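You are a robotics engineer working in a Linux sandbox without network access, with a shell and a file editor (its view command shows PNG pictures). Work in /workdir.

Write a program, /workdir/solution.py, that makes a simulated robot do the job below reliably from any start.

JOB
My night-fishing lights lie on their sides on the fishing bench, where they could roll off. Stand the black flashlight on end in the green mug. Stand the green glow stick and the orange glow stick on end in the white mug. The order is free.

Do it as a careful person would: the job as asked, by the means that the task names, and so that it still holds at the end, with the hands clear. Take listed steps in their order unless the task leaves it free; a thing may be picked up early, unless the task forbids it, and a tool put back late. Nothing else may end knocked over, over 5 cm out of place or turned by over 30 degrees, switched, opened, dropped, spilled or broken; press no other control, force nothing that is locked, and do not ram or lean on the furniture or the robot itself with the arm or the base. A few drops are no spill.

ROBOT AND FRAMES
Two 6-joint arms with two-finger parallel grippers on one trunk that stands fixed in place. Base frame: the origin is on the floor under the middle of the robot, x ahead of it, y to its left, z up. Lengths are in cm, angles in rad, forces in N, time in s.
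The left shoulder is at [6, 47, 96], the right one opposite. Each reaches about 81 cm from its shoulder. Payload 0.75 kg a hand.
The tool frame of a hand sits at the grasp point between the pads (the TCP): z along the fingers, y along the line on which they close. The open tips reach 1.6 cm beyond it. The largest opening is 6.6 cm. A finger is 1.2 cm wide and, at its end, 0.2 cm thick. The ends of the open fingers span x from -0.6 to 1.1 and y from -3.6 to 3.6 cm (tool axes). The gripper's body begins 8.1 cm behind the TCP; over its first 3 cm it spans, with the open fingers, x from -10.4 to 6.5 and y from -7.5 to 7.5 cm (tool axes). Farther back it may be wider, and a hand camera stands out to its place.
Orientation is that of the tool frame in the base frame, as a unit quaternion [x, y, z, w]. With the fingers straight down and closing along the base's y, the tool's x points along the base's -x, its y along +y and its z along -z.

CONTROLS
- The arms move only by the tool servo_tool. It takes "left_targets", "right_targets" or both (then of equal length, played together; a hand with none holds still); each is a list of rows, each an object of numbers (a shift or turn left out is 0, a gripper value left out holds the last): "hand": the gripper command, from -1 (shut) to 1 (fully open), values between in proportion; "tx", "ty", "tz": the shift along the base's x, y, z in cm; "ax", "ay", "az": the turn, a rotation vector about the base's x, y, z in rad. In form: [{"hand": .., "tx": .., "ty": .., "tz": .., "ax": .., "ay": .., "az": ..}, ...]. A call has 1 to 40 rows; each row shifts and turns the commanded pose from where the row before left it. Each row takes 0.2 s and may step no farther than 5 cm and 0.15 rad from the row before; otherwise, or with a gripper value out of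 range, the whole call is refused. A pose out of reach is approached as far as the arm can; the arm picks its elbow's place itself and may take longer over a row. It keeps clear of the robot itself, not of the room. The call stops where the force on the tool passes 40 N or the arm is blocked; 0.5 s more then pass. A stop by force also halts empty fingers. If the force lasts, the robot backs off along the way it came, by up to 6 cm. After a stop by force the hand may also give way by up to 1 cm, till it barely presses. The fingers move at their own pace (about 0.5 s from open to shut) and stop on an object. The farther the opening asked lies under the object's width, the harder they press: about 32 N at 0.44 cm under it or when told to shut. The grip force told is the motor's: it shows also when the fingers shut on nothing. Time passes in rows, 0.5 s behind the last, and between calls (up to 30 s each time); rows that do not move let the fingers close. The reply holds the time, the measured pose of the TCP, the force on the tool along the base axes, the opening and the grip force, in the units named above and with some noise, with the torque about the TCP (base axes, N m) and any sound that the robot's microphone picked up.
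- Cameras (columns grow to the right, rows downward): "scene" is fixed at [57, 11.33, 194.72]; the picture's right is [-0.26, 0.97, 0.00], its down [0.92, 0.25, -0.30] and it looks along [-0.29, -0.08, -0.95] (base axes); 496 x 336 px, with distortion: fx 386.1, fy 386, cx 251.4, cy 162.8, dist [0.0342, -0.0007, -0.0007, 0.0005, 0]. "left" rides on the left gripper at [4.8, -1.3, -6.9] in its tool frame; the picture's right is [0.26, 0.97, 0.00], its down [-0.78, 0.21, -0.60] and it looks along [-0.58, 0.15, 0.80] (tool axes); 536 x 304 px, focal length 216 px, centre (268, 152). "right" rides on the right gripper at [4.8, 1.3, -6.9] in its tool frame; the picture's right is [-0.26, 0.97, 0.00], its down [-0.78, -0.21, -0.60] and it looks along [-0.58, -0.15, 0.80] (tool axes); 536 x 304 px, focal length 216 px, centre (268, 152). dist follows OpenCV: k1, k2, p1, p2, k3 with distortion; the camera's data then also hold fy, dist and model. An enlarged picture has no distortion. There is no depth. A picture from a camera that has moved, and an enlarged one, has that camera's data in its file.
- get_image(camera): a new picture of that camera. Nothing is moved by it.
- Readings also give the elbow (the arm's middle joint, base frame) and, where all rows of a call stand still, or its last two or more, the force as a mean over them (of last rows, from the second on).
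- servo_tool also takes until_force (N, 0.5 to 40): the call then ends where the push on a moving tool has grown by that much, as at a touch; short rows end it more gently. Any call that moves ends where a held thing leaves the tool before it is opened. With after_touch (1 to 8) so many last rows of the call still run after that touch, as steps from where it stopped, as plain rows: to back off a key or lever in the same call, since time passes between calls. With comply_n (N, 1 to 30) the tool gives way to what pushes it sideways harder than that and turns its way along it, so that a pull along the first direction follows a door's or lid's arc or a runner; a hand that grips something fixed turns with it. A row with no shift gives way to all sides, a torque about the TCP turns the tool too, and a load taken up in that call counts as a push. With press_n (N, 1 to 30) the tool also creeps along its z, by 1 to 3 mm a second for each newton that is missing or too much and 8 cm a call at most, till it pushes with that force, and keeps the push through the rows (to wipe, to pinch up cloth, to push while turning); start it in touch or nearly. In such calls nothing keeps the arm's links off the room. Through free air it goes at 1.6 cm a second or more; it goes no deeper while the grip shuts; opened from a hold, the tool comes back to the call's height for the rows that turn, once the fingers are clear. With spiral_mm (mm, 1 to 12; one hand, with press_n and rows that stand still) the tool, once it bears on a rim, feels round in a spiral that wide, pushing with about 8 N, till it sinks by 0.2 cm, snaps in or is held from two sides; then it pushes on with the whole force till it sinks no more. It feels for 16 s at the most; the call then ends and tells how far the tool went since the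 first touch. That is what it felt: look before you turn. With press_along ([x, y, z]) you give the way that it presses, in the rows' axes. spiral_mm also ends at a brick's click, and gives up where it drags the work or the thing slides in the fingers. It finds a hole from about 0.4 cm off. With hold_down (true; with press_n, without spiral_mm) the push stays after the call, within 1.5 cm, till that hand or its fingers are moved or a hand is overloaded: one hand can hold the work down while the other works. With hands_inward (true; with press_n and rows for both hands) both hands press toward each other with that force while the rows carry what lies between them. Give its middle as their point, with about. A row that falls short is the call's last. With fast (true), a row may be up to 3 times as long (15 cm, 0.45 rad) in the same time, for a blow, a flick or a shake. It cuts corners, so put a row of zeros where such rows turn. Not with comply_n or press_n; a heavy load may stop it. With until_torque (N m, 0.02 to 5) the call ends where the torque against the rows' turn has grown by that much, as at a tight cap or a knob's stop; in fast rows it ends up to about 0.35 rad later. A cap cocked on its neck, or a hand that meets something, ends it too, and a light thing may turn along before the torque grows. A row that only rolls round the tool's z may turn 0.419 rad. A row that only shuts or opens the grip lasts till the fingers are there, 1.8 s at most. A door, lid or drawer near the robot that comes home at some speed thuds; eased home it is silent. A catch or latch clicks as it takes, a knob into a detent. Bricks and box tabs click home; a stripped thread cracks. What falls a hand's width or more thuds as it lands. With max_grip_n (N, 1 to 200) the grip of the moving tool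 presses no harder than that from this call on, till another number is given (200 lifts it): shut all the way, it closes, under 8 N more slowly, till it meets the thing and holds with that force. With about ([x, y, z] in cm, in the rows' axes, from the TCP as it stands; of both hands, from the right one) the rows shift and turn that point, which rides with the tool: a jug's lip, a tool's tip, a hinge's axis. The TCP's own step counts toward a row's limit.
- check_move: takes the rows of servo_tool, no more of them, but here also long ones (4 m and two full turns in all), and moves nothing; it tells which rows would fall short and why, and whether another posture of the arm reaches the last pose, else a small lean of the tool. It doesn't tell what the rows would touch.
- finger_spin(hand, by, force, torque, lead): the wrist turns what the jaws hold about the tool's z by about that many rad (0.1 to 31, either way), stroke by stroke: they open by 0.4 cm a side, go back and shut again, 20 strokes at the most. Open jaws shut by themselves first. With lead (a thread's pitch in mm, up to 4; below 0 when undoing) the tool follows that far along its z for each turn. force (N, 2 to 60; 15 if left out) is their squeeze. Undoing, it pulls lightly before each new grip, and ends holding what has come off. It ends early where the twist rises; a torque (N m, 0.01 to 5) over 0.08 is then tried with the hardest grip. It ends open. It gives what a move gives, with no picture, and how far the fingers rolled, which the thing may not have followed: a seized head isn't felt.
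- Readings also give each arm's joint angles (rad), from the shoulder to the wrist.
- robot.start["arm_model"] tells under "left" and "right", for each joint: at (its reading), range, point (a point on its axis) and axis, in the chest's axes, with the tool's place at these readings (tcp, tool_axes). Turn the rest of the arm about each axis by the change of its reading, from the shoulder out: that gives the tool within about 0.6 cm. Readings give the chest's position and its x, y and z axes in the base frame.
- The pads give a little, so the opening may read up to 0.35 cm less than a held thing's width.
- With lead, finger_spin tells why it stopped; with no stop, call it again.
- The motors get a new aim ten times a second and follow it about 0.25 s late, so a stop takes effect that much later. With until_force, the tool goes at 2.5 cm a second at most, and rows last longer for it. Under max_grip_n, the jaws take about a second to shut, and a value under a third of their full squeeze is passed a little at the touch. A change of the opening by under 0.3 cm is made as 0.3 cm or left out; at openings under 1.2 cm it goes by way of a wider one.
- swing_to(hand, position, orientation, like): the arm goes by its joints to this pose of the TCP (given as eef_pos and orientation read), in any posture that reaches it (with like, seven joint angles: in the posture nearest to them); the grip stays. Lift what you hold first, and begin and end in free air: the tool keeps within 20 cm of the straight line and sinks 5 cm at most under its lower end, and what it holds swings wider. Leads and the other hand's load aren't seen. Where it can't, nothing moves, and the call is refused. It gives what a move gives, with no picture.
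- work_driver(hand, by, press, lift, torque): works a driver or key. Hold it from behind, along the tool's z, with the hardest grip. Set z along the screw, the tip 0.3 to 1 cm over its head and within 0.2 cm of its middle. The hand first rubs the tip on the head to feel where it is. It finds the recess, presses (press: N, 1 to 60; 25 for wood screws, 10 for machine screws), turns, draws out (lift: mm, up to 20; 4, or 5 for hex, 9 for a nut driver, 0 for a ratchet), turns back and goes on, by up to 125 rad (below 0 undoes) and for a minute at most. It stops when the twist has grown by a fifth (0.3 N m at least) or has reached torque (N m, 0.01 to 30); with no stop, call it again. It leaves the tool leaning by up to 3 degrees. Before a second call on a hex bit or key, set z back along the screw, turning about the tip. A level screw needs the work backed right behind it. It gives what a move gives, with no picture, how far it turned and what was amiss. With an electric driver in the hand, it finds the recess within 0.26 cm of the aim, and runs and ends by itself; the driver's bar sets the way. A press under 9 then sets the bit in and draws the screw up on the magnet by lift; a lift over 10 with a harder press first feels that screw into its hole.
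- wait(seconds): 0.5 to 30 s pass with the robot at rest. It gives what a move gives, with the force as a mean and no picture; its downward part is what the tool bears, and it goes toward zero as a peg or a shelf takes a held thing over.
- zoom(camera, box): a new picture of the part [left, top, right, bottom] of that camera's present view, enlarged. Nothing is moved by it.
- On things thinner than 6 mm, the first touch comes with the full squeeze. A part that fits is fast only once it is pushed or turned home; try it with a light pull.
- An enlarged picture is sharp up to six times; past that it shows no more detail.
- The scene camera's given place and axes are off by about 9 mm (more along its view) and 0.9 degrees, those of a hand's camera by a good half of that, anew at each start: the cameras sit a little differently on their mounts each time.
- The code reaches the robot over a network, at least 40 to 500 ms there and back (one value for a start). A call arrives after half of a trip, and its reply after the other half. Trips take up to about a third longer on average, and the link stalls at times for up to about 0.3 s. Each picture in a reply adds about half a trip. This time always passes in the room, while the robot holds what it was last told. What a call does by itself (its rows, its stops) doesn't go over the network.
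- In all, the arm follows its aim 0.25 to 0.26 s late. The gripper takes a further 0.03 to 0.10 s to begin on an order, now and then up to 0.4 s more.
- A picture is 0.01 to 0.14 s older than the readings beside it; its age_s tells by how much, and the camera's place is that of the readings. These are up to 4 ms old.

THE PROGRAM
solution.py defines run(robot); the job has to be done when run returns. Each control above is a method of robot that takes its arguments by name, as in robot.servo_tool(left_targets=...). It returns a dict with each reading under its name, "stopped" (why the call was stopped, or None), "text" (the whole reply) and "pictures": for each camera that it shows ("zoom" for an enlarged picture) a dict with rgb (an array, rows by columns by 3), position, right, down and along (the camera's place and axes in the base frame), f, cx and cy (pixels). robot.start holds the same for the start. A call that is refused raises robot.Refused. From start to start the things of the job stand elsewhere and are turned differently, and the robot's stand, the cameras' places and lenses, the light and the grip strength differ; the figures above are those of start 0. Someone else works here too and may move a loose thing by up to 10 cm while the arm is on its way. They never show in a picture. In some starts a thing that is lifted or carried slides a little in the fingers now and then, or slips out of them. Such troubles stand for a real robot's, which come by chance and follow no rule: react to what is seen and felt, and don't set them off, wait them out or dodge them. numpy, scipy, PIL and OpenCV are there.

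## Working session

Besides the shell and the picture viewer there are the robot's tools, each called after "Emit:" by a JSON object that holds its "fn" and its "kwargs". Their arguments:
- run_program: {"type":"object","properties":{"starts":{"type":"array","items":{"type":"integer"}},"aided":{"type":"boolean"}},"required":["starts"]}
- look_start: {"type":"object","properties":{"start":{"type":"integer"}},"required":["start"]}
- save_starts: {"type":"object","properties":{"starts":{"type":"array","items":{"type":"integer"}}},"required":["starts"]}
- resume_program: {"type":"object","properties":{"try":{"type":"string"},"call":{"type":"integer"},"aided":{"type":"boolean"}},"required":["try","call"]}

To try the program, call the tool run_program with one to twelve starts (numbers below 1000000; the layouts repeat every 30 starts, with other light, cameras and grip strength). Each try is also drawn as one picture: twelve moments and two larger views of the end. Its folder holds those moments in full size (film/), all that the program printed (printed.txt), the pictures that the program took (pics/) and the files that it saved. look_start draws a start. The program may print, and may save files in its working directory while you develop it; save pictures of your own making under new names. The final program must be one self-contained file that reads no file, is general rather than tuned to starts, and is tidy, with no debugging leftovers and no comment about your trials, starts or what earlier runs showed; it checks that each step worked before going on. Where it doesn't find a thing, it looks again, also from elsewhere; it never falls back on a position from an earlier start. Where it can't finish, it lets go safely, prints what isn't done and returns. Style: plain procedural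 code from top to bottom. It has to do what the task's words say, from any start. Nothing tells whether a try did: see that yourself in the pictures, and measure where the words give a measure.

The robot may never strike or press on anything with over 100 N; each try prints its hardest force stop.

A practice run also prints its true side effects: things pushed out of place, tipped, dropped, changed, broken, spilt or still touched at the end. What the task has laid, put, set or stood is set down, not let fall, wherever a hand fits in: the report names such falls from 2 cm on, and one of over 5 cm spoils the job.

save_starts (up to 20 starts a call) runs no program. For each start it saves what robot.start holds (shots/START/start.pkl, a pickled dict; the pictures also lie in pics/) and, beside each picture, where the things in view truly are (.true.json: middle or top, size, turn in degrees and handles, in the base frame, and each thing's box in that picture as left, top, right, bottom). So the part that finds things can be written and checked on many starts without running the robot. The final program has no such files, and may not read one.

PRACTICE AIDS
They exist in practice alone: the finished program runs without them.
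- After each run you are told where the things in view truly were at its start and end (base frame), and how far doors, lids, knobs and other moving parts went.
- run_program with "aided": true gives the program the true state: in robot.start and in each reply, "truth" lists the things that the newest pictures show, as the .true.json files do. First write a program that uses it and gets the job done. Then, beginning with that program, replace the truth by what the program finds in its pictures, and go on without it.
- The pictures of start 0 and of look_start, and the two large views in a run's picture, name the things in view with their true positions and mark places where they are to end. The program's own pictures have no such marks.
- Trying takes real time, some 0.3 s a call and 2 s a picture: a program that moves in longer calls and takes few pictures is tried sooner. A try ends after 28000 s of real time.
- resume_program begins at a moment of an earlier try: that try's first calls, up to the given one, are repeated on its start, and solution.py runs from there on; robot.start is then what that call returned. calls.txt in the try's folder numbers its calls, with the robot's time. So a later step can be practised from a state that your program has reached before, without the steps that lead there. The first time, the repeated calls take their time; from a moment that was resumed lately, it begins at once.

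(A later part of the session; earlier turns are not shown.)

View /workdir/dev/m0.png

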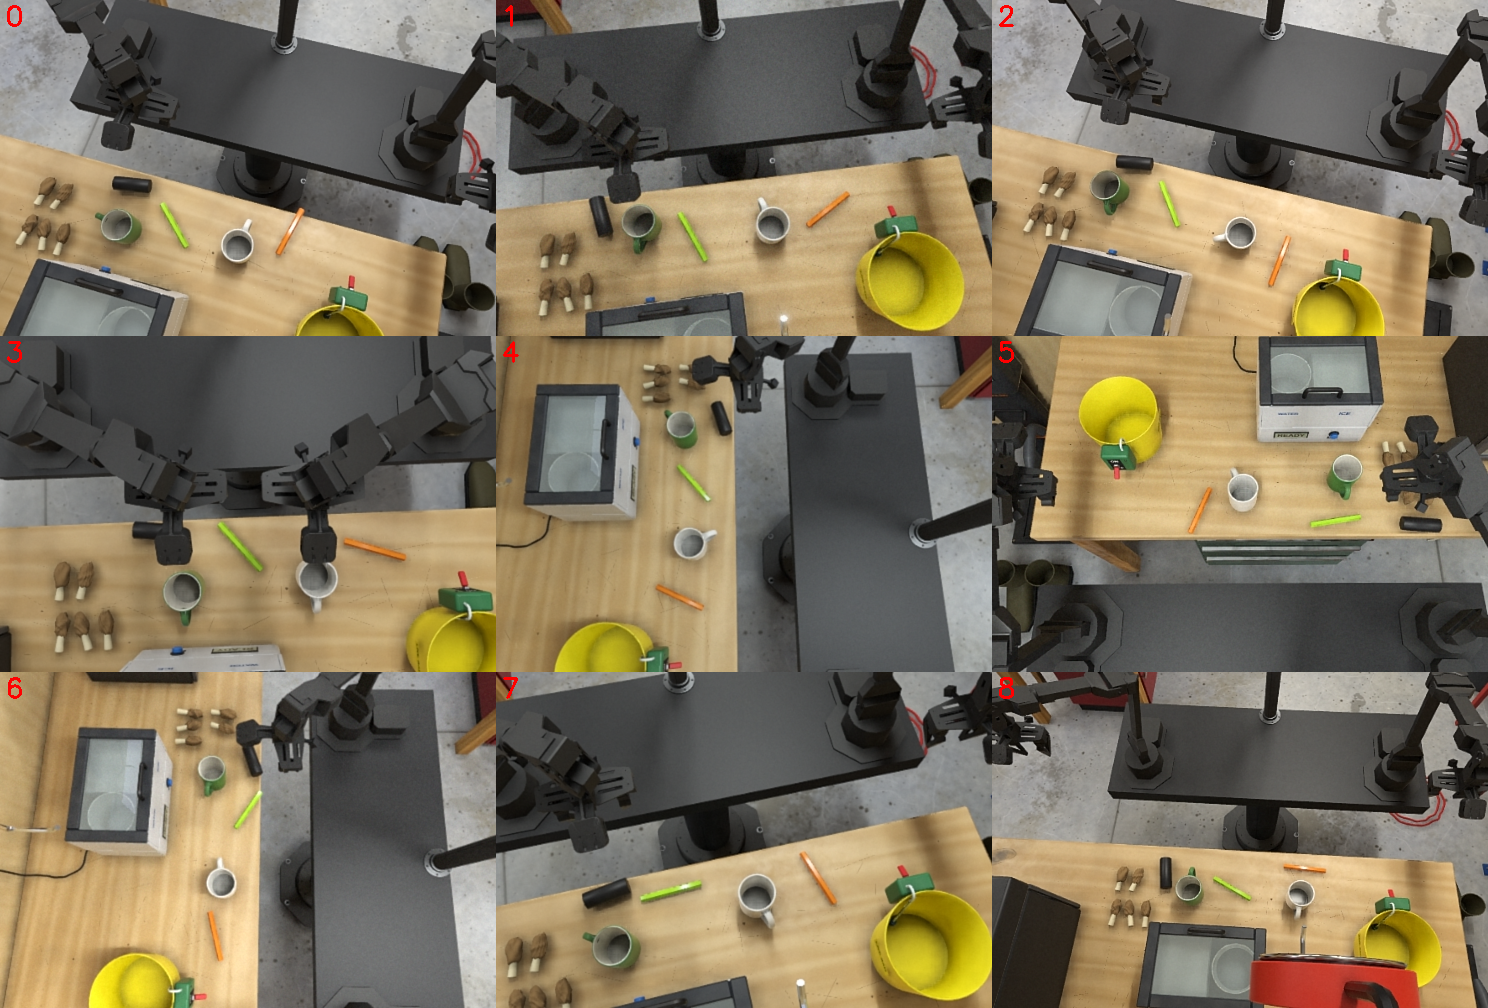

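View /workdir/dev/m1.png

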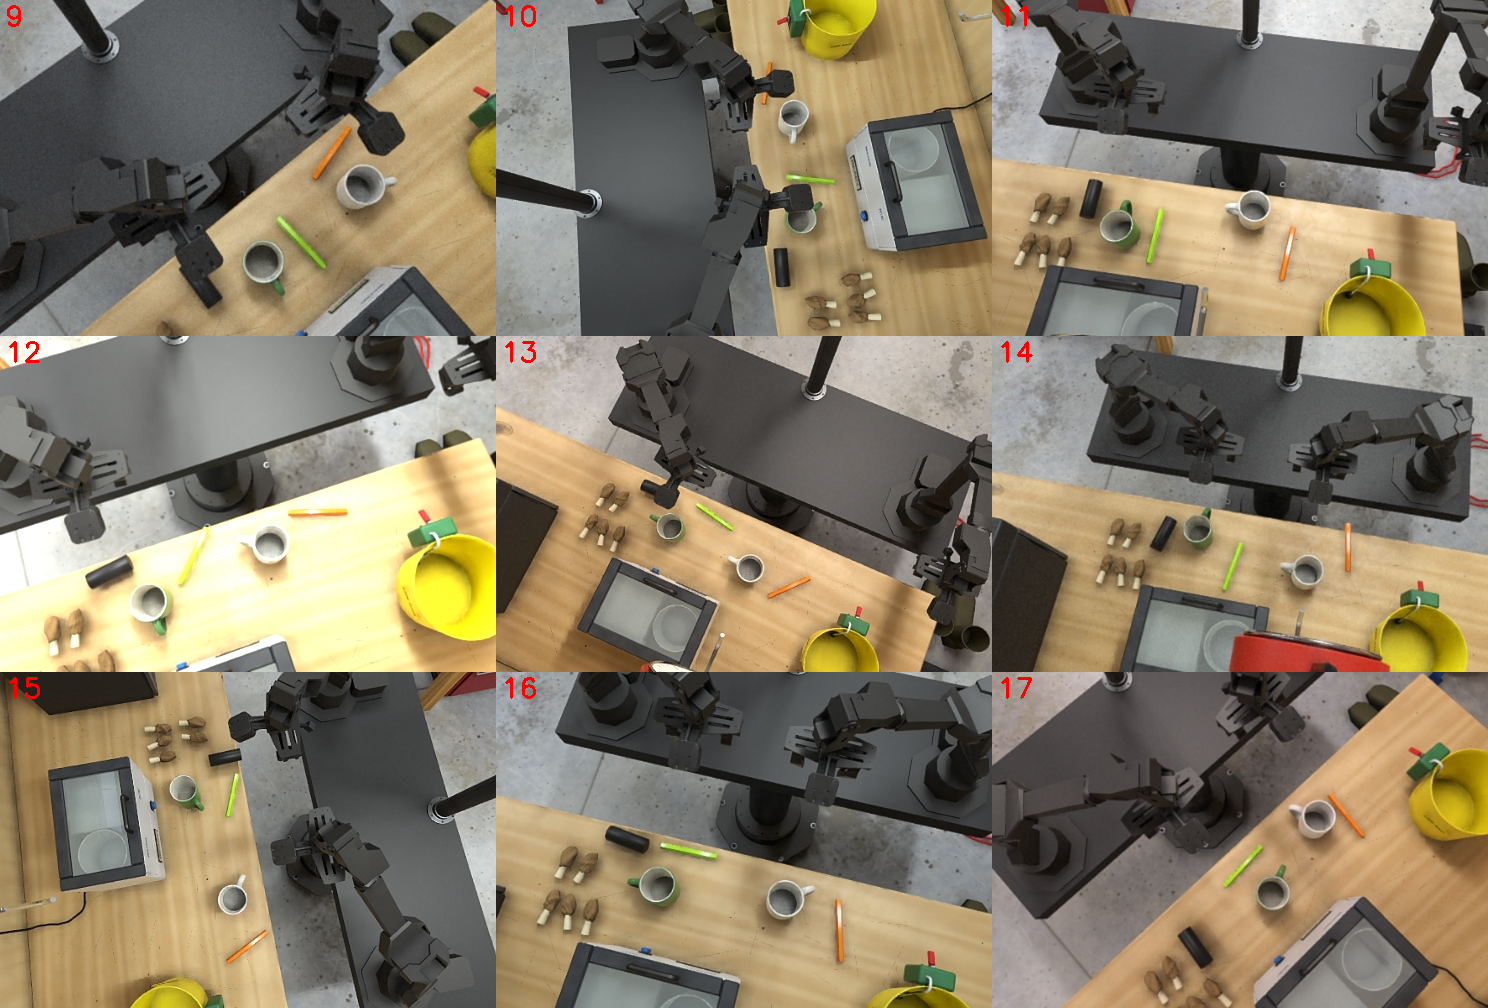

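View /workdir/dev/m2.png

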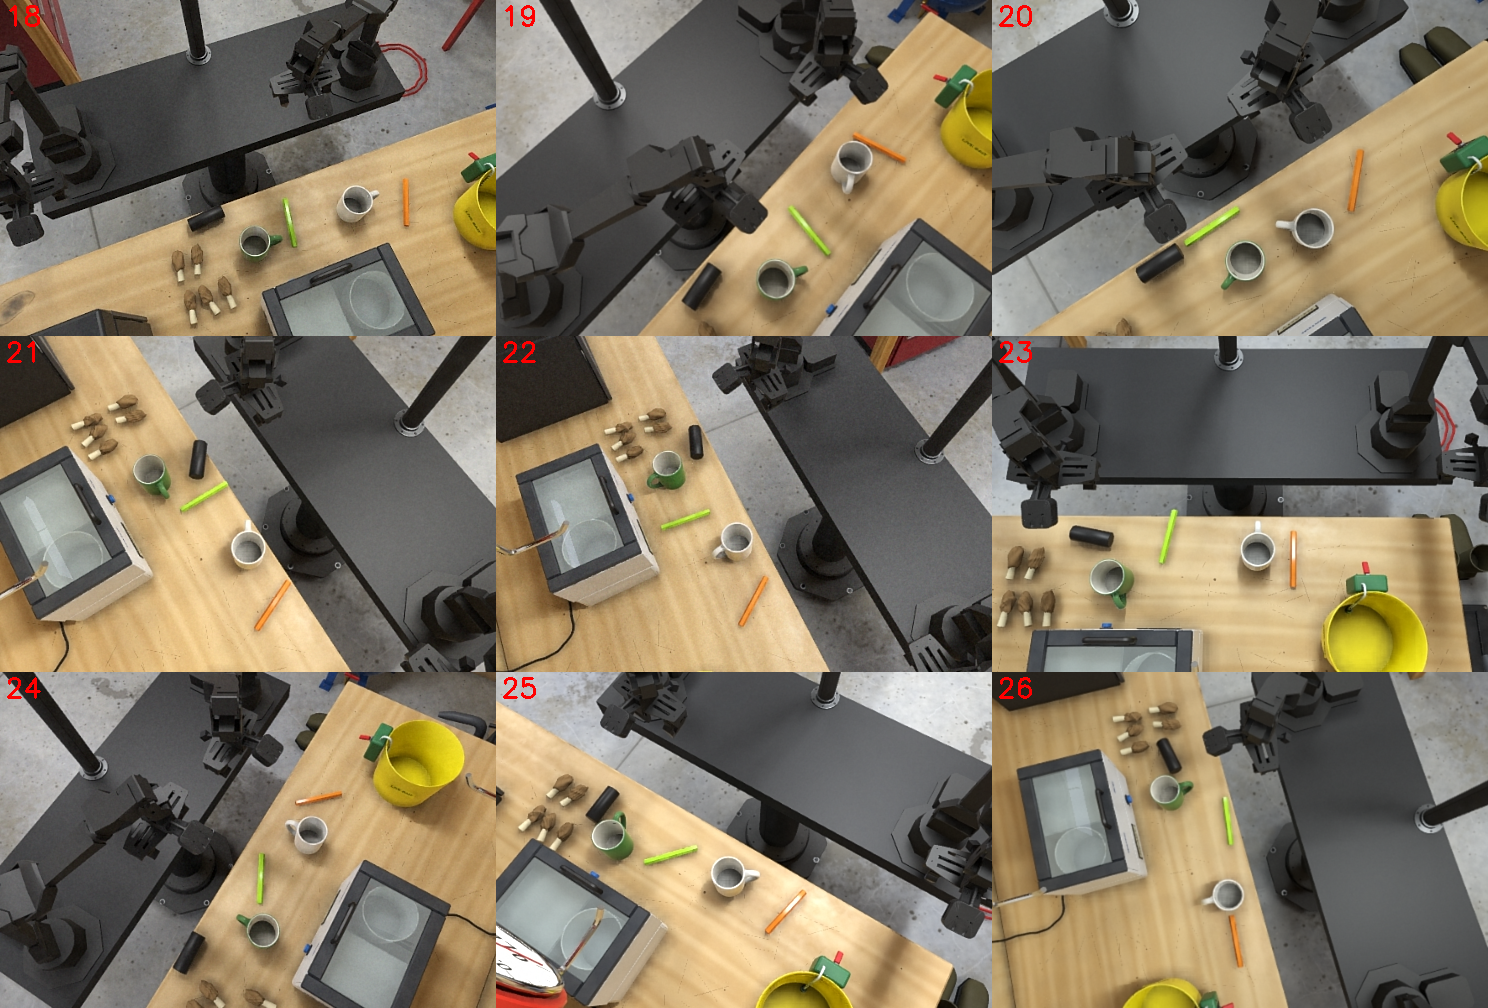

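```bash
cd /workdir; cat > dev/common.py <<'E'
import pickle, time
import numpy as np
from scipy.spatial.transform import Rotation as Rot

def pose(r, h):
    return np.array(r[h+'_eef_pos'], float), Rot.from_quat(r[h+'_orientation']).as_matrix()

def rows_between(p0, R0, p1, R1, step=3.0, turn=0.12, hand=None):
    dv = Rot.from_matrix(R1 @ R0.T).as_rotvec(); dp = p1 - p0
    n = int(max(1, np.ceil(np.linalg.norm(dp)/step), np.ceil(np.linalg.norm(dv)/turn)))
    row = dict(zip(('tx','ty','tz','ax','ay','az'), map(float, np.r_[dp, dv]/n)))
    if hand is not None: row['hand'] = hand
    return [dict(row) for _ in range(n)]

def tool(az, tilt, flip=False):
    """az: heading of the fingers; tilt from straight down."""
    R = Rot.from_euler('z', az).as_matrix() @ Rot.from_euler('y', -tilt).as_matrix() @ np.diag([-1., 1, -1])
    return R @ np.diag([-1., -1, 1]) if flip else R
E
cat > dev/exp1.py <<'E'
LOG=[]
def run(robot):
    st = {'r': robot.start}
    def rec(tag, r):
        LOG.append((tag, r)); return r
    def go(h, p, R, hand=None):
        p0, R0 = pose(st['r'], h)
        t=time.time()
        r = robot.servo_tool(**{h+'_targets': rows_between(p0, R0, np.array(p,float), R, hand=hand)})
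        st['r']=r
        p1,R1=pose(r,h)
        print(h, 'err', np.round(p1-p,2), np.round(np.degrees(Rot.from_matrix(R1@R.T).as_rotvec()),1), r['stopped'], list(r.get('pictures',{})), r[h+'_contact_force'], r['t'], round(time.time()-t,1))
        return rec('go',r)
    r=go('right',[30,-40,122],tool(0.3,0))
    print(r['text']); print(r.keys())
    r=rec('zoom',robot.zoom(camera='scene', box=[85,165,205,255])); print(r['text']); print({k:(v if k!='rgb' else v.shape) for k,v in r['pictures']['zoom'].items()})
    rec('zoom',robot.zoom(camera='scene', box=[205,195,325,275]))
    r=robot.check_move(right_targets=[{'tx':60}]); print(r['text'])
    # look at things
    for p,az,t in [([38,-29,108],0.0,-0.5),([46,-15,108],0.7,-0.5),([42,-24,112],0.7,0.0),([35,-5,118],0.9,0.0),([35,-5,118],1.57,1.2)]:
        go('right',p,tool(az,t)); go('right',p,tool(az,t))
        rec('img',robot.get_image(camera='right'))
    go('right',[35,-12,122],tool(1.57,1.57))
    go('left',[35,8,118],tool(0,0))
    rec('img',robot.get_image(camera='right'))
    go('right',[35,-12,118],tool(1.57,1.0))
    rec('img',robot.get_image(camera='right'))
    go('left',[35,8,118],tool(-1.57,0))
    rec('img',robot.get_image(camera='right'))
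    rec('img',robot.get_image(camera='scene'))
    pickle.dump(LOG, open('log.pkl','wb'))
E
cat dev/common.py dev/exp1.py > solution.py
```

```text
(no output)
```

Emit:
{"fn": "run_program", "kwargs": {"starts": [0], "aided": true}}

```text
start 0: the program ran to its end; ended at 25 s after 27 calls; force stops 0; side effects: none; picture: runs/003_start0/film.png
truly, at the start (base frame, cm): flashlight middle [39.4, -29.0, 90.0], turned 99.0 degrees; mug middle [51.1, -28.0, 92.7], turned -100.0 degrees; glow stick middle [46.9, -14.5, 88.7], turned -133.0 degrees; mug middle [46.5, 4.5, 92.7], turned 171.0 degrees; glow stick middle [40.2, 16.4, 88.7], turned 165.0 degrees; aerator switch middle [49.4, 32.5, 98.5], turned to -0.0 degrees (shut 0.0, open 50.0); minnow pail middle [63.1, 32.0, 96.0], turned -90.0 degrees; ice maker start button middle [62.1, -26.0, 94.0], slid to -0.0 (shut 0.0, open 0.4); morel mushroom middle [47.3, -46.8, 89.3], turned 164.0 degrees; ice maker lid middle [72.7, -19.8, 109.4], turned to -0.0 degrees (shut 0.0, open 100.0)
truly, at the end (base frame, cm): flashlight middle [39.4, -29.0, 90.0], turned 99.0 degrees; mug middle [51.1, -28.0, 92.7], turned -100.0 degrees; glow stick middle [46.9, -14.5, 88.7], turned -133.0 degrees; mug middle [46.5, 4.5, 92.7], turned 171.0 degrees; glow stick middle [40.2, 16.4, 88.7], turned 165.0 degrees; aerator switch middle [49.4, 32.5, 98.5], turned to -0.0 degrees (shut 0.0, open 50.0); minnow pail middle [63.1, 32.0, 96.0], turned -90.0 degrees; ice maker start button middle [62.1, -26.0, 94.0], slid to -0.0 (shut 0.0, open 0.4); ice maker lid middle [72.7, -19.8, 109.4], turned to -0.0 degrees (shut 0.0, open 100.0)
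truly, parts that move: aerator switch turns from 0 (shut) to 50 (open) degrees: -0 at the start, -0 to -0 on the way, -0 at the end; ice maker start button slides from 0 (shut) to 4 (open) mm: -0 at the start, -0 to -0 on the way, -0 at the end; ice maker lid turns from 0 (shut) to 100 (open) degrees: -0 at the start, -0 to -0 on the way, -0 at the end; scale hook slides from 0 (shut) to 35 (open) mm: -0 at the start, -0 to -0 on the way, -0 at the end
ntation: [-0.149, 0.989, 0.005, -0.004]
right_contact_force: [10.6, 3.0, 10.3]
right_ft_torque: [0.01, -0.36, -0.07]
right_width: 6.6
right_grasp_force: 0.0
right_joint angles: [0.269, -0.195, 0.0, 1.229, 0.012, 2.115, -0.024]
right_elbow: [6.01, -47.0, 126.59]
right joints allow a turn about the tool's z of: [2.967, -2.967]
chest position: [-0.01, 0.01, 96.0]
chest axes: [[1.0, 0.0, 0.0], [0.0, 1.0, 0.0], [0.0, 0.0, 1.0]]
dict_keys(['stopped', 'text', 't', 'left_eef_pos', 'left_orientation', 'left_contact_force', 'left_ft_torque', 'left_width', 'left_grasp_force', 'left_joint angles', 'left_elbow', 'right_eef_pos', 'right_orientation', 'right_contact_force', 'right_ft_torque', 'right_width', 'right_grasp_force', 'right_joint angles', 'right_elbow', "right joints allow a turn about the tool's z of", 'chest position', 'chest axes', 'truth', 'pictures'])
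3.68 times; it has an f, cx and cy of its own
{'position': array([ 57.  ,  11.33, 194.72]), 'right': array([-0.2577,  0.9662,  0.    ]), 'down': array([ 0.9213,  0.2457, -0.3013]), 'along': array([-0.2911, -0.0776, -0.9535]), 'f': 1420.5, 'cx': 637.5, 'cy': -8.1, 'age_s': 0.057, 'rgb': (331, 496, 3)}
right hand would fall short: row 1 (row 1: joint 5 at its end (1 is at the shoulder); short by 49.3 cm and 0.0 rad; no clear posture reaches the last pose from here)
right err [-0.92 -0.31  0.05] [-0.4 -0.6 -0.1] None [] [-13.5, -7.1, -6.5] 4.6 2.8
right err [-0.06  0.    0.02] [ 0.2  0.2 -0.2] None [] [-18.7, -6.5, -9.5] 5.6 1.3
right err [ -6.81 -11.98  -0.09] [  0.3   0.2 -34.6] None [] [-18.4, -9.1, -10.2] 6.6 1.2
right err [ -6.75 -11.73  -0.16] [  0.2   0.  -33.9] None [] [-20.5, -9.5, -9.4] 7.4 1.1
right err [ 0.47  0.28 -1.2 ] [-0.8  1.6  0.1] None [] [20.4, 11.6, 11.8] 9.6 2.5
right err [0.05 0.05 0.02] [ 0.2 -0.2  0.4] None [] [19.7, 11.8, 11.6] 10.4 1.0
right err [ 2.66 -8.94 -1.83] [ 1.4 -1.5 -5. ] None [] [-13.2, -14.0, -13.9] 12.2 2.0
right err [ 2.49 -8.75 -1.83] [ 1.5 -1.5 -5. ] None [] [-12.5, -15.3, -13.9] 13.0 1.3
right err [ 0.14  0.33 -0.64] [-0.7  0.6  0.2] None [] [7.7, 6.7, 6.4] 16.2 3.9
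right err [ 0.23  0.24 -0.75] [-0.4  0.7  0.1] None [] [13.6, 11.9, 5.8] 17.0 1.0
right err [0.3  0.13 0.5 ] [ 0.2 -0.  -1.2] None [] [11.9, 8.6, 4.1] 18.6 1.6
left err [-1.02  6.54 -0.21] [ 0.2 -0.1  0. ] None [] [-12.6, 16.3, -19.0] 21.6 3.5
right err [-0.59 -0.59  0.81] [ 1.2 -0.4  0.6] None [] [-11.6, -6.3, -9.6] 23.4 1.9
left err [-0.89  6.13 -0.34] [-0.4 -0.4 84. ] None [] [4.2, -4.1, 9.2] 24.5 1.3
```

```bash
cd /workdir; ls runs/003_start0 runs/003_start0/pics; cat runs/003_start0/calls.txt | cut -c1-200; python3 - <<'E'
import pickle
L=pickle.load(open('runs/003_start0/log.pkl','rb'))
for t,r in L:
    if t=='go': print(r['right_eef_pos'], r['right_joint angles'], [l for l in r['text'].split('\n') if ':' not in l or not l.startswith(('left','right','t:','chest'))], len(r['truth']))
    elif t=='img': print(t, list(r.keys()), r['text'][:200])
E
```

```text
runs/003_start0:
calls.txt
film
film.png
log.pkl
pics
printed.txt
solution.py

runs/003_start0/pics:
000_left.json
000_left.png
000_right.json
000_right.png
000_scene.json
000_scene.png
002_zoom.json
002_zoom.png
003_zoom.json
003_zoom.png
008_right.json
008_right.png
011_right.json
011_right.png
014_right.json
014_right.png
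018_right.json
018_right.png
021_right.json
021_right.png
025_right.json
025_right.png
027_right.json
027_right.png
030_right.json
030_right.png
031_scene.json
031_scene.png
1 2.0 s servo_tool
2 2.1 s zoom
3 2.2 s zoom
4 2.4 s check_move
5 4.6 s servo_tool
6 5.6 s servo_tool
7 5.8 s get_image
8 6.6 s servo_tool
9 7.4 s servo_tool
10 7.5 s get_image
11 9.6 s servo_tool
12 10.4 s servo_tool
13 10.5 s get_image
14 12.2 s servo_tool
15 13.0 s servo_tool
16 13.1 s get_image
17 16.2 s servo_tool
18 17.0 s servo_tool
19 17.1 s get_image
20 18.6 s servo_tool
21 21.6 s servo_tool
22 21.7 s get_image
23 23.4 s servo_tool
24 23.5 s get_image
25 24.5 s servo_tool
26 24.6 s get_image
27 24.8 s get_image
[30.68, -40.01, 121.96] [0.269, -0.195, 0.0, 1.229, 0.012, 2.115, -0.024] [] 13
[37.08, -29.31, 108.05] [0.414, 0.291, 0.0, 1.19, 0.215, 2.105, 0.485] [] 15
[37.94, -29.0, 108.02] [0.408, 0.333, 0.0, 1.134, 0.23, 2.129, 0.485] [] 15
img ['stopped', 'text', 'taken', 'truth', 'pictures'] taken
[39.19, -26.98, 107.91] [0.454, 0.429, 0.0, 0.986, 0.215, 2.189, 0.44] [] 15
[39.25, -26.73, 107.84] [0.461, 0.44, 0.0, 0.974, 0.208, 2.192, 0.433] [] 15
img ['stopped', 'text', 'taken', 'truth', 'pictures'] taken
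[42.47, -23.72, 110.8] [0.565, 0.318, 0.0, 0.979, 0.005, 1.878, -0.136] [] 15
[42.05, -23.95, 112.02] [0.567, 0.283, 0.0, 0.99, 0.002, 1.868, -0.14] [] 15
img ['stopped', 'text', 'taken', 'truth', 'pictures'] taken
[37.66, -13.94, 116.17] [0.808, 0.56, 0.0, 0.374, -0.003, 2.175, -0.007] [] 12
[37.49, -13.75, 116.17] [0.813, 0.562, 0.0, 0.367, -0.003, 2.176, -0.002] [] 12
img ['stopped', 'text', 'taken', 'truth', 'pictures'] taken
[35.14, -4.67, 117.36] [0.684, 0.059, 0.0, 1.534, 1.107, 0.941, -1.295] [] 9
[35.23, -4.76, 117.25] [0.679, 0.059, 0.0, 1.545, 1.122, 0.937, -1.311] [] 9
img ['stopped', 'text', 'taken', 'truth', 'pictures'] taken
[35.3, -11.87, 122.5] [0.483, -0.101, 0.0, 1.805, 1.646, 1.073, -1.724] [] 9
[35.3, -11.98, 122.55] [0.48, -0.103, 0.0, 1.81, 1.651, 1.075, -1.726] [] 9
img ['stopped', 'text', 'taken', 'truth', 'pictures'] taken
[34.41, -12.59, 118.81] [0.548, -0.08, 0.0, 1.555, 0.915, 1.175, -1.19] [] 9
img ['stopped', 'text', 'taken', 'truth', 'pictures'] taken
[34.43, -12.61, 118.79] [0.548, -0.08, 0.0, 1.553, 0.909, 1.175, -1.189] [] 9
img ['stopped', 'text', 'taken', 'truth', 'pictures'] taken
img ['stopped', 'text', 'taken', 'truth', 'pictures'] taken
```

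View /workdir/runs/003_start0/film.png

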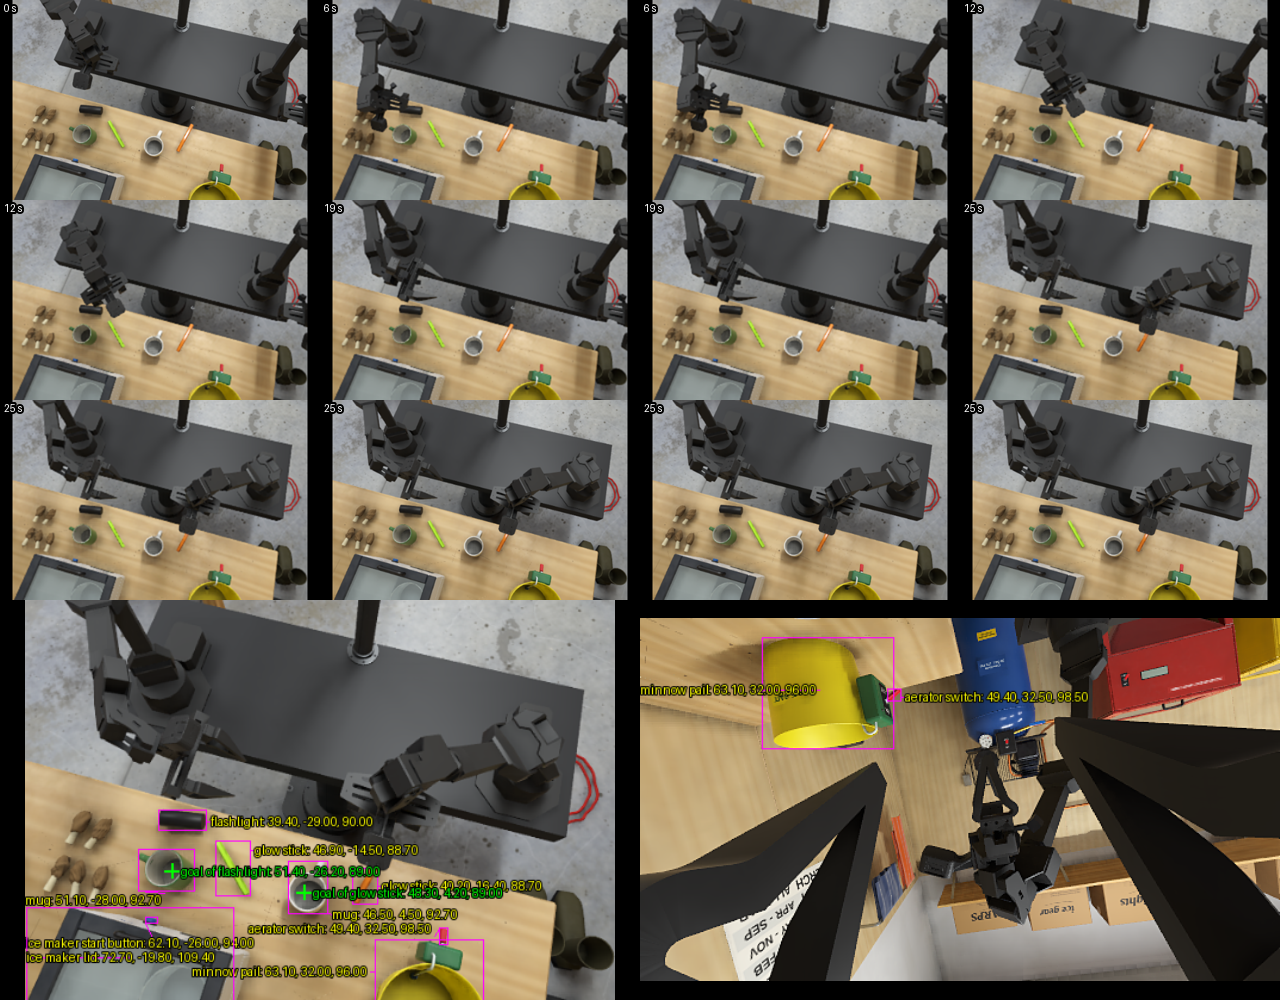

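```bash
cd /workdir; python3 - <<'E'
import cv2, numpy as np
P='runs/003_start0/pics/'
def rd(n):
    im=cv2.imread(P+n+'.png'); o=np.zeros((336,536,3),np.uint8); o[:im.shape[0],:im.shape[1]]=im[:336,:536]; return o
cv2.imwrite('dev/v.png',np.vstack([np.hstack([rd(a) for a in r]) for r in [['002_zoom','003_zoom','008_right'],['014_right','018_right','025_right']]]))
E
```

```text
(no output)
```

View /workdir/dev/v.png

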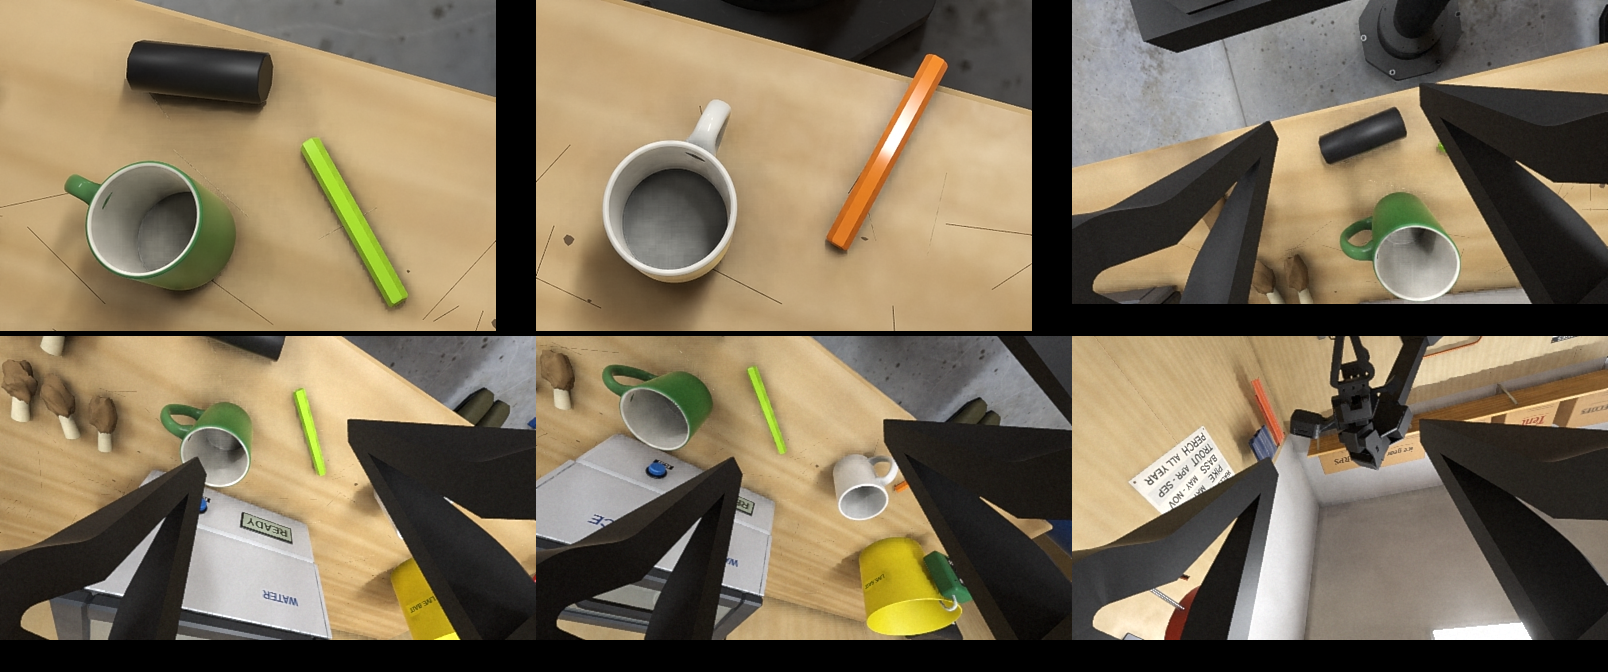

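```bash
cd /workdir
cat >> dev/common.py <<'E'

def project(cam, P):
    d = np.asarray(P, float) - cam['position']
    x, y, z = d @ cam['right'], d @ cam['down'], d @ cam['along']
    x, y = x / z, y / z
    if 'dist' in cam:
        k1, k2, p1, p2, k3 = cam['dist']; r2 = x*x + y*y
        k = 1 + r2*(k1 + r2*(k2 + r2*k3))
        x, y = x*k + 2*p1*x*y + p2*(r2 + 2*x*x), y*k + p1*(r2 + 2*y*y) + 2*p2*x*y
    return np.stack([cam['cx'] + cam['f']*x, cam['cy'] + cam.get('fy', cam['f'])*y], -1)
E
cat > dev/exp2.py <<'E'
LOG=[]
def run(robot):
    st = {'r': robot.start}
    def rec(tag, r):
        LOG.append((tag, st['r'], r)); return r
    def go(h, p, R, hand=None):
        p0, R0 = pose(st['r'], h)
        r = robot.servo_tool(**{h+'_targets': rows_between(p0, R0, np.array(p,float), R, hand=hand)+[{}]*(3 if hand is not None else 0)})
        st['r']=r
        p1,R1=pose(r,h)
        print(h, 'err', np.round(p1-p,2), np.round(np.degrees(Rot.from_matrix(R1@R.T).as_rotvec()),1), r['stopped'], r[h+'_width'])
        return r
    def shot():
        p,R=pose(st['r'],'right')
        u,v=project(robot.start['pictures']['scene'], p-8*R[:,2])
        rec('zoom',robot.zoom(camera='scene', box=[int(u-100),int(v-68),int(u+100),int(v+68)]))
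    P=[50,-4,116]
    R=tool(0.78,1.57)
    go('right',[36,-20,122],tool(0.78,0.6))
    for roll,hand in [(0,1),(0,-1),(1.57,-1),(2.9,1),(1.57,1),(0,1),(-1.57,1)]:
        Rr=R@Rot.from_euler('z',roll).as_matrix()
        go('right',P,Rr,hand); go('right',P,Rr); shot()
    go('right',[42,-20,112],tool(0.7,0.3))
    for d in ([0,0,-.3],)*5+([0,0,.3],)*7+([.3,0,0],)*5+([-.3,0,0],)*7+([0,0,0],)*2:
        r=robot.servo_tool(right_targets=[dict(tx=d[0],ty=d[1],tz=d[2])]); st['r']=r
        print(d, r['right_eef_pos'], r['right_contact_force'])
    for hand in (1,0.5,0,-0.5,-1):
        r=robot.servo_tool(right_targets=[dict(hand=hand)]); st['r']=r
        print(hand, r['right_width'], r['right_grasp_force'])
        rec('img',robot.get_image(camera='right'))
    rec('zoom',robot.zoom(camera='right', box=[200,50,380,150]))
    pickle.dump(LOG, open('log.pkl','wb'))
E
cat dev/common.py dev/exp2.py > solution.py
```

```text
(no output)
```

Emit:
{"fn": "run_program", "kwargs": {"starts": [23], "aided": true}}

```text
start 23: the program ran to its end; ended at 66 s after 60 calls; force stops 0; side effects: none; picture: runs/004_start23/film.png
truly, at the start (base frame, cm): flashlight middle [35.8, -33.2, 90.0], turned 79.0 degrees; mug middle [48.2, -25.2, 92.7], turned 24.0 degrees; glow stick middle [35.4, -14.3, 88.7], turned 169.0 degrees; mug middle [38.4, 8.3, 92.7], turned 179.0 degrees; glow stick middle [40.9, 17.4, 88.7], turned -2.0 degrees; aerator switch middle [44.4, 32.5, 98.5], turned to -0.0 degrees (shut 0.0, open 50.0); ice maker start button middle [57.1, -26.0, 94.0], slid to -0.0 (shut 0.0, open 0.4); morel mushroom middle [42.3, -46.8, 89.3], turned 164.0 degrees; minnow pail middle [58.1, 32.0, 96.0], turned -90.0 degrees; morel mushroom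 middle [53.2, -42.1, 89.3], turned -176.0 degrees; morel mushroom middle [42.2, -51.9, 89.3], turned 172.0 degrees; ice maker lid middle [67.7, -19.8, 109.4], turned to -0.0 degrees (shut 0.0, open 100.0); morel mushroom middle [53.3, -47.2, 89.3], turned -163.0 degrees; morel mushroom middle [53.2, -51.9, 89.3], turned 172.0 degrees; ice maker middle [68.0, -19.8, 98.2], turned -90.0 degrees
truly, at the end (base frame, cm): flashlight middle [35.8, -33.2, 90.0], turned 79.0 degrees; mug middle [48.2, -25.2, 92.7], turned 24.0 degrees; glow stick middle [35.4, -14.3, 88.7], turned 169.0 degrees; mug middle [38.4, 8.3, 92.7], turned 179.0 degrees; glow stick middle [40.9, 17.4, 88.7], turned -2.0 degrees; ice maker lid middle [67.7, -19.8, 109.4], turned to -0.0 degrees (shut 0.0, open 100.0); aerator switch middle [44.4, 32.5, 98.5], turned to -0.0 degrees (shut 0.0, open 50.0); ice maker start button middle [57.1, -26.0, 94.0], slid to -0.0 (shut 0.0, open 0.4); ice maker middle [68.0, -19.8, 98.2], turned -90.0 degrees; scale hook middle [67.0, 0.0, 143.6], slid to -0.0 (shut 0.0, open 3.5); minnow pail middle [58.1, 32.0, 96.0], turned -90.0 degrees; morel mushroom middle [53.2, -42.1, 89.3], turned -176.0 degrees
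truly, parts that move: aerator switch turns from 0 (shut) to 50 (open) degrees: -0 at the start, -0 to -0 on the way, -0 at the end; ice maker start button slides from 0 (shut) to 4 (open) mm: -0 at the start, -0 to -0 on the way, -0 at the end; ice maker lid turns from 0 (shut) to 100 (open) degrees: -0 at the start, -0 to -0 on the way, -0 at the end; scale hook slides from 0 (shut) to 35 (open) mm: -0 at the start, -0 to -0 on the way, -0 at the end
right err [ 0.4   0.35 -0.89] [-0.8  1.3 -0.1] None 6.59
right err [-3.21 -3.45  2.14] [-7.4  6.9  0.2] None 6.59
right err [-3.02 -3.22  1.92] [-7.   6.6  0.1] None 6.59
right err [-2.92 -3.1   1.85] [-6.9  6.3 -0.2] None 0.0
right err [-2.92 -3.09  1.84] [-6.9  6.3 -0.2] None 0.0
right err [ 0.16 -0.14 -0.55] [-0.7  0.9  0.3] None 0.0
right err [-0.05  0.12 -0.13] [-0.3  0.1 -1.3] None 0.0
right err [ 0.03  0.14 -0.27] [-0.7  0.9 -1.5] None 6.59
right err [-0.07  0.24  0.04] [-0.   0.2 -0.3] None 6.59
right err [ 0.12  0.01 -0.43] [-0.6  1.8  2. ] None 6.59
right err [ 0.36 -0.19  0.07] [-0.9 -0.7 -0.2] None 6.59
right err [-0.06  0.16 -0.76] [-1.5  2.   2. ] None 6.59
right err [ 0.12 -0.01 -0.04] [-0.9  0.   0.2] None 6.59
right err [-0.15  0.2  -0.67] [-1.7  2.7  3.1] None 6.59
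right err [ 0.26 -0.11  0.46] [-0.2 -0.2 -0.2] None 6.59
right err [ 6.05 12.17  3.79] [-15.5 -73.1  45. ] None 6.59
[0, 0, -0.3] [48.03, -7.91, 115.46] [11.0, 13.4, 2.0]
[0, 0, -0.3] [48.01, -7.96, 115.32] [8.9, 12.7, 1.1]
[0, 0, -0.3] [47.97, -7.93, 115.23] [9.0, 12.1, 2.0]
[0, 0, -0.3] [47.96, -8.01, 115.03] [7.6, 11.0, 1.0]
[0, 0, -0.3] [47.96, -8.03, 114.9] [6.9, 9.6, 2.4]
[0, 0, 0.3] [47.92, -8.05, 114.76] [-1.4, -1.0, -4.2]
[0, 0, 0.3] [47.9, -8.03, 114.79] [-1.1, -1.6, -5.2]
[0, 0, 0.3] [47.88, -7.97, 114.9] [-0.1, -1.9, -5.2]
[0, 0, 0.3] [47.91, -7.94, 115.16] [-0.3, -0.9, -6.3]
[0, 0, 0.3] [47.88, -7.91, 115.32] [0.5, 0.0, -6.3]
[0, 0, 0.3] [47.94, -7.89, 115.6] [1.5, 0.1, -5.7]
[0, 0, 0.3] [47.96, -7.93, 115.7] [1.8, 2.6, -4.3]
[0.3, 0, 0] [48.02, -7.98, 116.0] [-1.1, 0.8, -3.3]
[0.3, 0, 0] [48.25, -8.09, 116.25] [-2.7, -2.2, -5.7]
[0.3, 0, 0] [48.44, -8.21, 116.56] [-5.3, -4.4, -4.9]
[0.3, 0, 0] [48.48, -8.21, 116.72] [-5.6, -4.8, -2.6]
[0.3, 0, 0] [48.59, -8.22, 116.97] [-8.4, -5.8, -2.6]
[-0.3, 0, 0] [48.61, -8.23, 117.01] [0.3, -3.7, -0.7]
[-0.3, 0, 0] [48.45, -8.12, 116.88] [8.4, 5.6, 2.7]
[-0.3, 0, 0] [48.24, -8.03, 116.67] [9.5, 8.1, 1.7]
[-0.3, 0, 0] [47.98, -7.88, 116.32] [12.4, 11.3, 2.1]
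[-0.3, 0, 0] [47.74, -7.82, 116.03] [12.8, 13.3, 1.6]
[-0.3, 0, 0] [47.44, -7.87, 116.25] [12.5, 12.5, -0.5]
[-0.3, 0, 0] [47.14, -7.91, 116.12] [12.3, 12.2, 1.8]
[0, 0, 0] [47.11, -7.91, 116.11] [13.0, 11.7, 1.1]
[0, 0, 0] [47.1, -7.92, 116.11] [11.0, 11.8, -0.3]
1 6.59 0.0
0.5 5.0 0.1
0 3.31 0.0
-0.5 1.69 0.0
-1 0.0 22.8
```

```bash
cd /workdir; cat > dev/gripview.py <<'E'
import pickle, sys, cv2, numpy as np
sys.path.insert(0,'dev')
from common import *
L=pickle.load(open('runs/004_start23/log.pkl','rb'))
outs=[]
for i,(t,s,r) in enumerate(L[:7]):
    cam=r['pictures']['zoom']; p,R=pose(s,'right')
    print(i,s['right_joint angles'])
    # plane through tool axis most facing camera
    ax = 1 if abs(R[2,0])>abs(R[2,1]) else 0
    S=20
    a=np.arange(-13*S,13*S)/S; b=np.arange(-24*S,4*S)/S
    A,B=np.meshgrid(a,-b[::-1]*-1)
    P=p+A[...,None]*R[:,ax]+B[...,None]*R[:,2]
    uv=project(cam,P).astype(np.float32)
    im=cv2.remap(cam['rgb'],uv[...,0],uv[...,1],cv2.INTER_CUBIC)
    im=(255*(im/255.)**0.6).astype(np.uint8)[:,:,::-1].copy()
    for k in range(-12,13,2):
        x=int((k+13)*S); cv2.line(im,(x,0),(x,im.shape[0]),(255,200,0) if k else (0,0,255),1); cv2.putText(im,str(k),(x+1,12),0,.4,(255,0,0),1)
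    for k in range(-22,4,2):
        y=int((4-k)*S); cv2.line(im,(0,y),(im.shape[1],y),(255,200,0) if k else (0,0,255),1); cv2.putText(im,str(k),(1,y-2),0,.4,(255,0,0),1)
    cv2.putText(im,'xy'[ax]+' %d'%i,(40,50),0,1,(0,0,255),2)
    outs.append(im)
cv2.imwrite('dev/v.png',np.vstack([np.hstack([outs[k] for k in r]) for r in [[5,1,3],[2,4,6]]]))
E
python3 dev/gripview.py
```

```text
0 [0.766, 0.059, 0.0, 1.655, 0.473, 0.03, -0.482]
1 [0.768, 0.066, 0.0, 1.655, 0.501, 0.016, -0.511]
2 [0.784, 0.23, 0.0, 1.606, 0.094, -0.26, 1.475]
3 [0.778, 0.232, 0.0, 1.599, 0.005, -0.257, 2.896]
4 [0.763, 0.23, 0.0, 1.599, -0.054, -0.257, 1.602]
5 [0.766, 0.23, 0.0, 1.6, -0.068, -0.248, 0.054]
6 [0.766, 0.227, 0.0, 1.593, -0.042, -0.25, -1.536]
```

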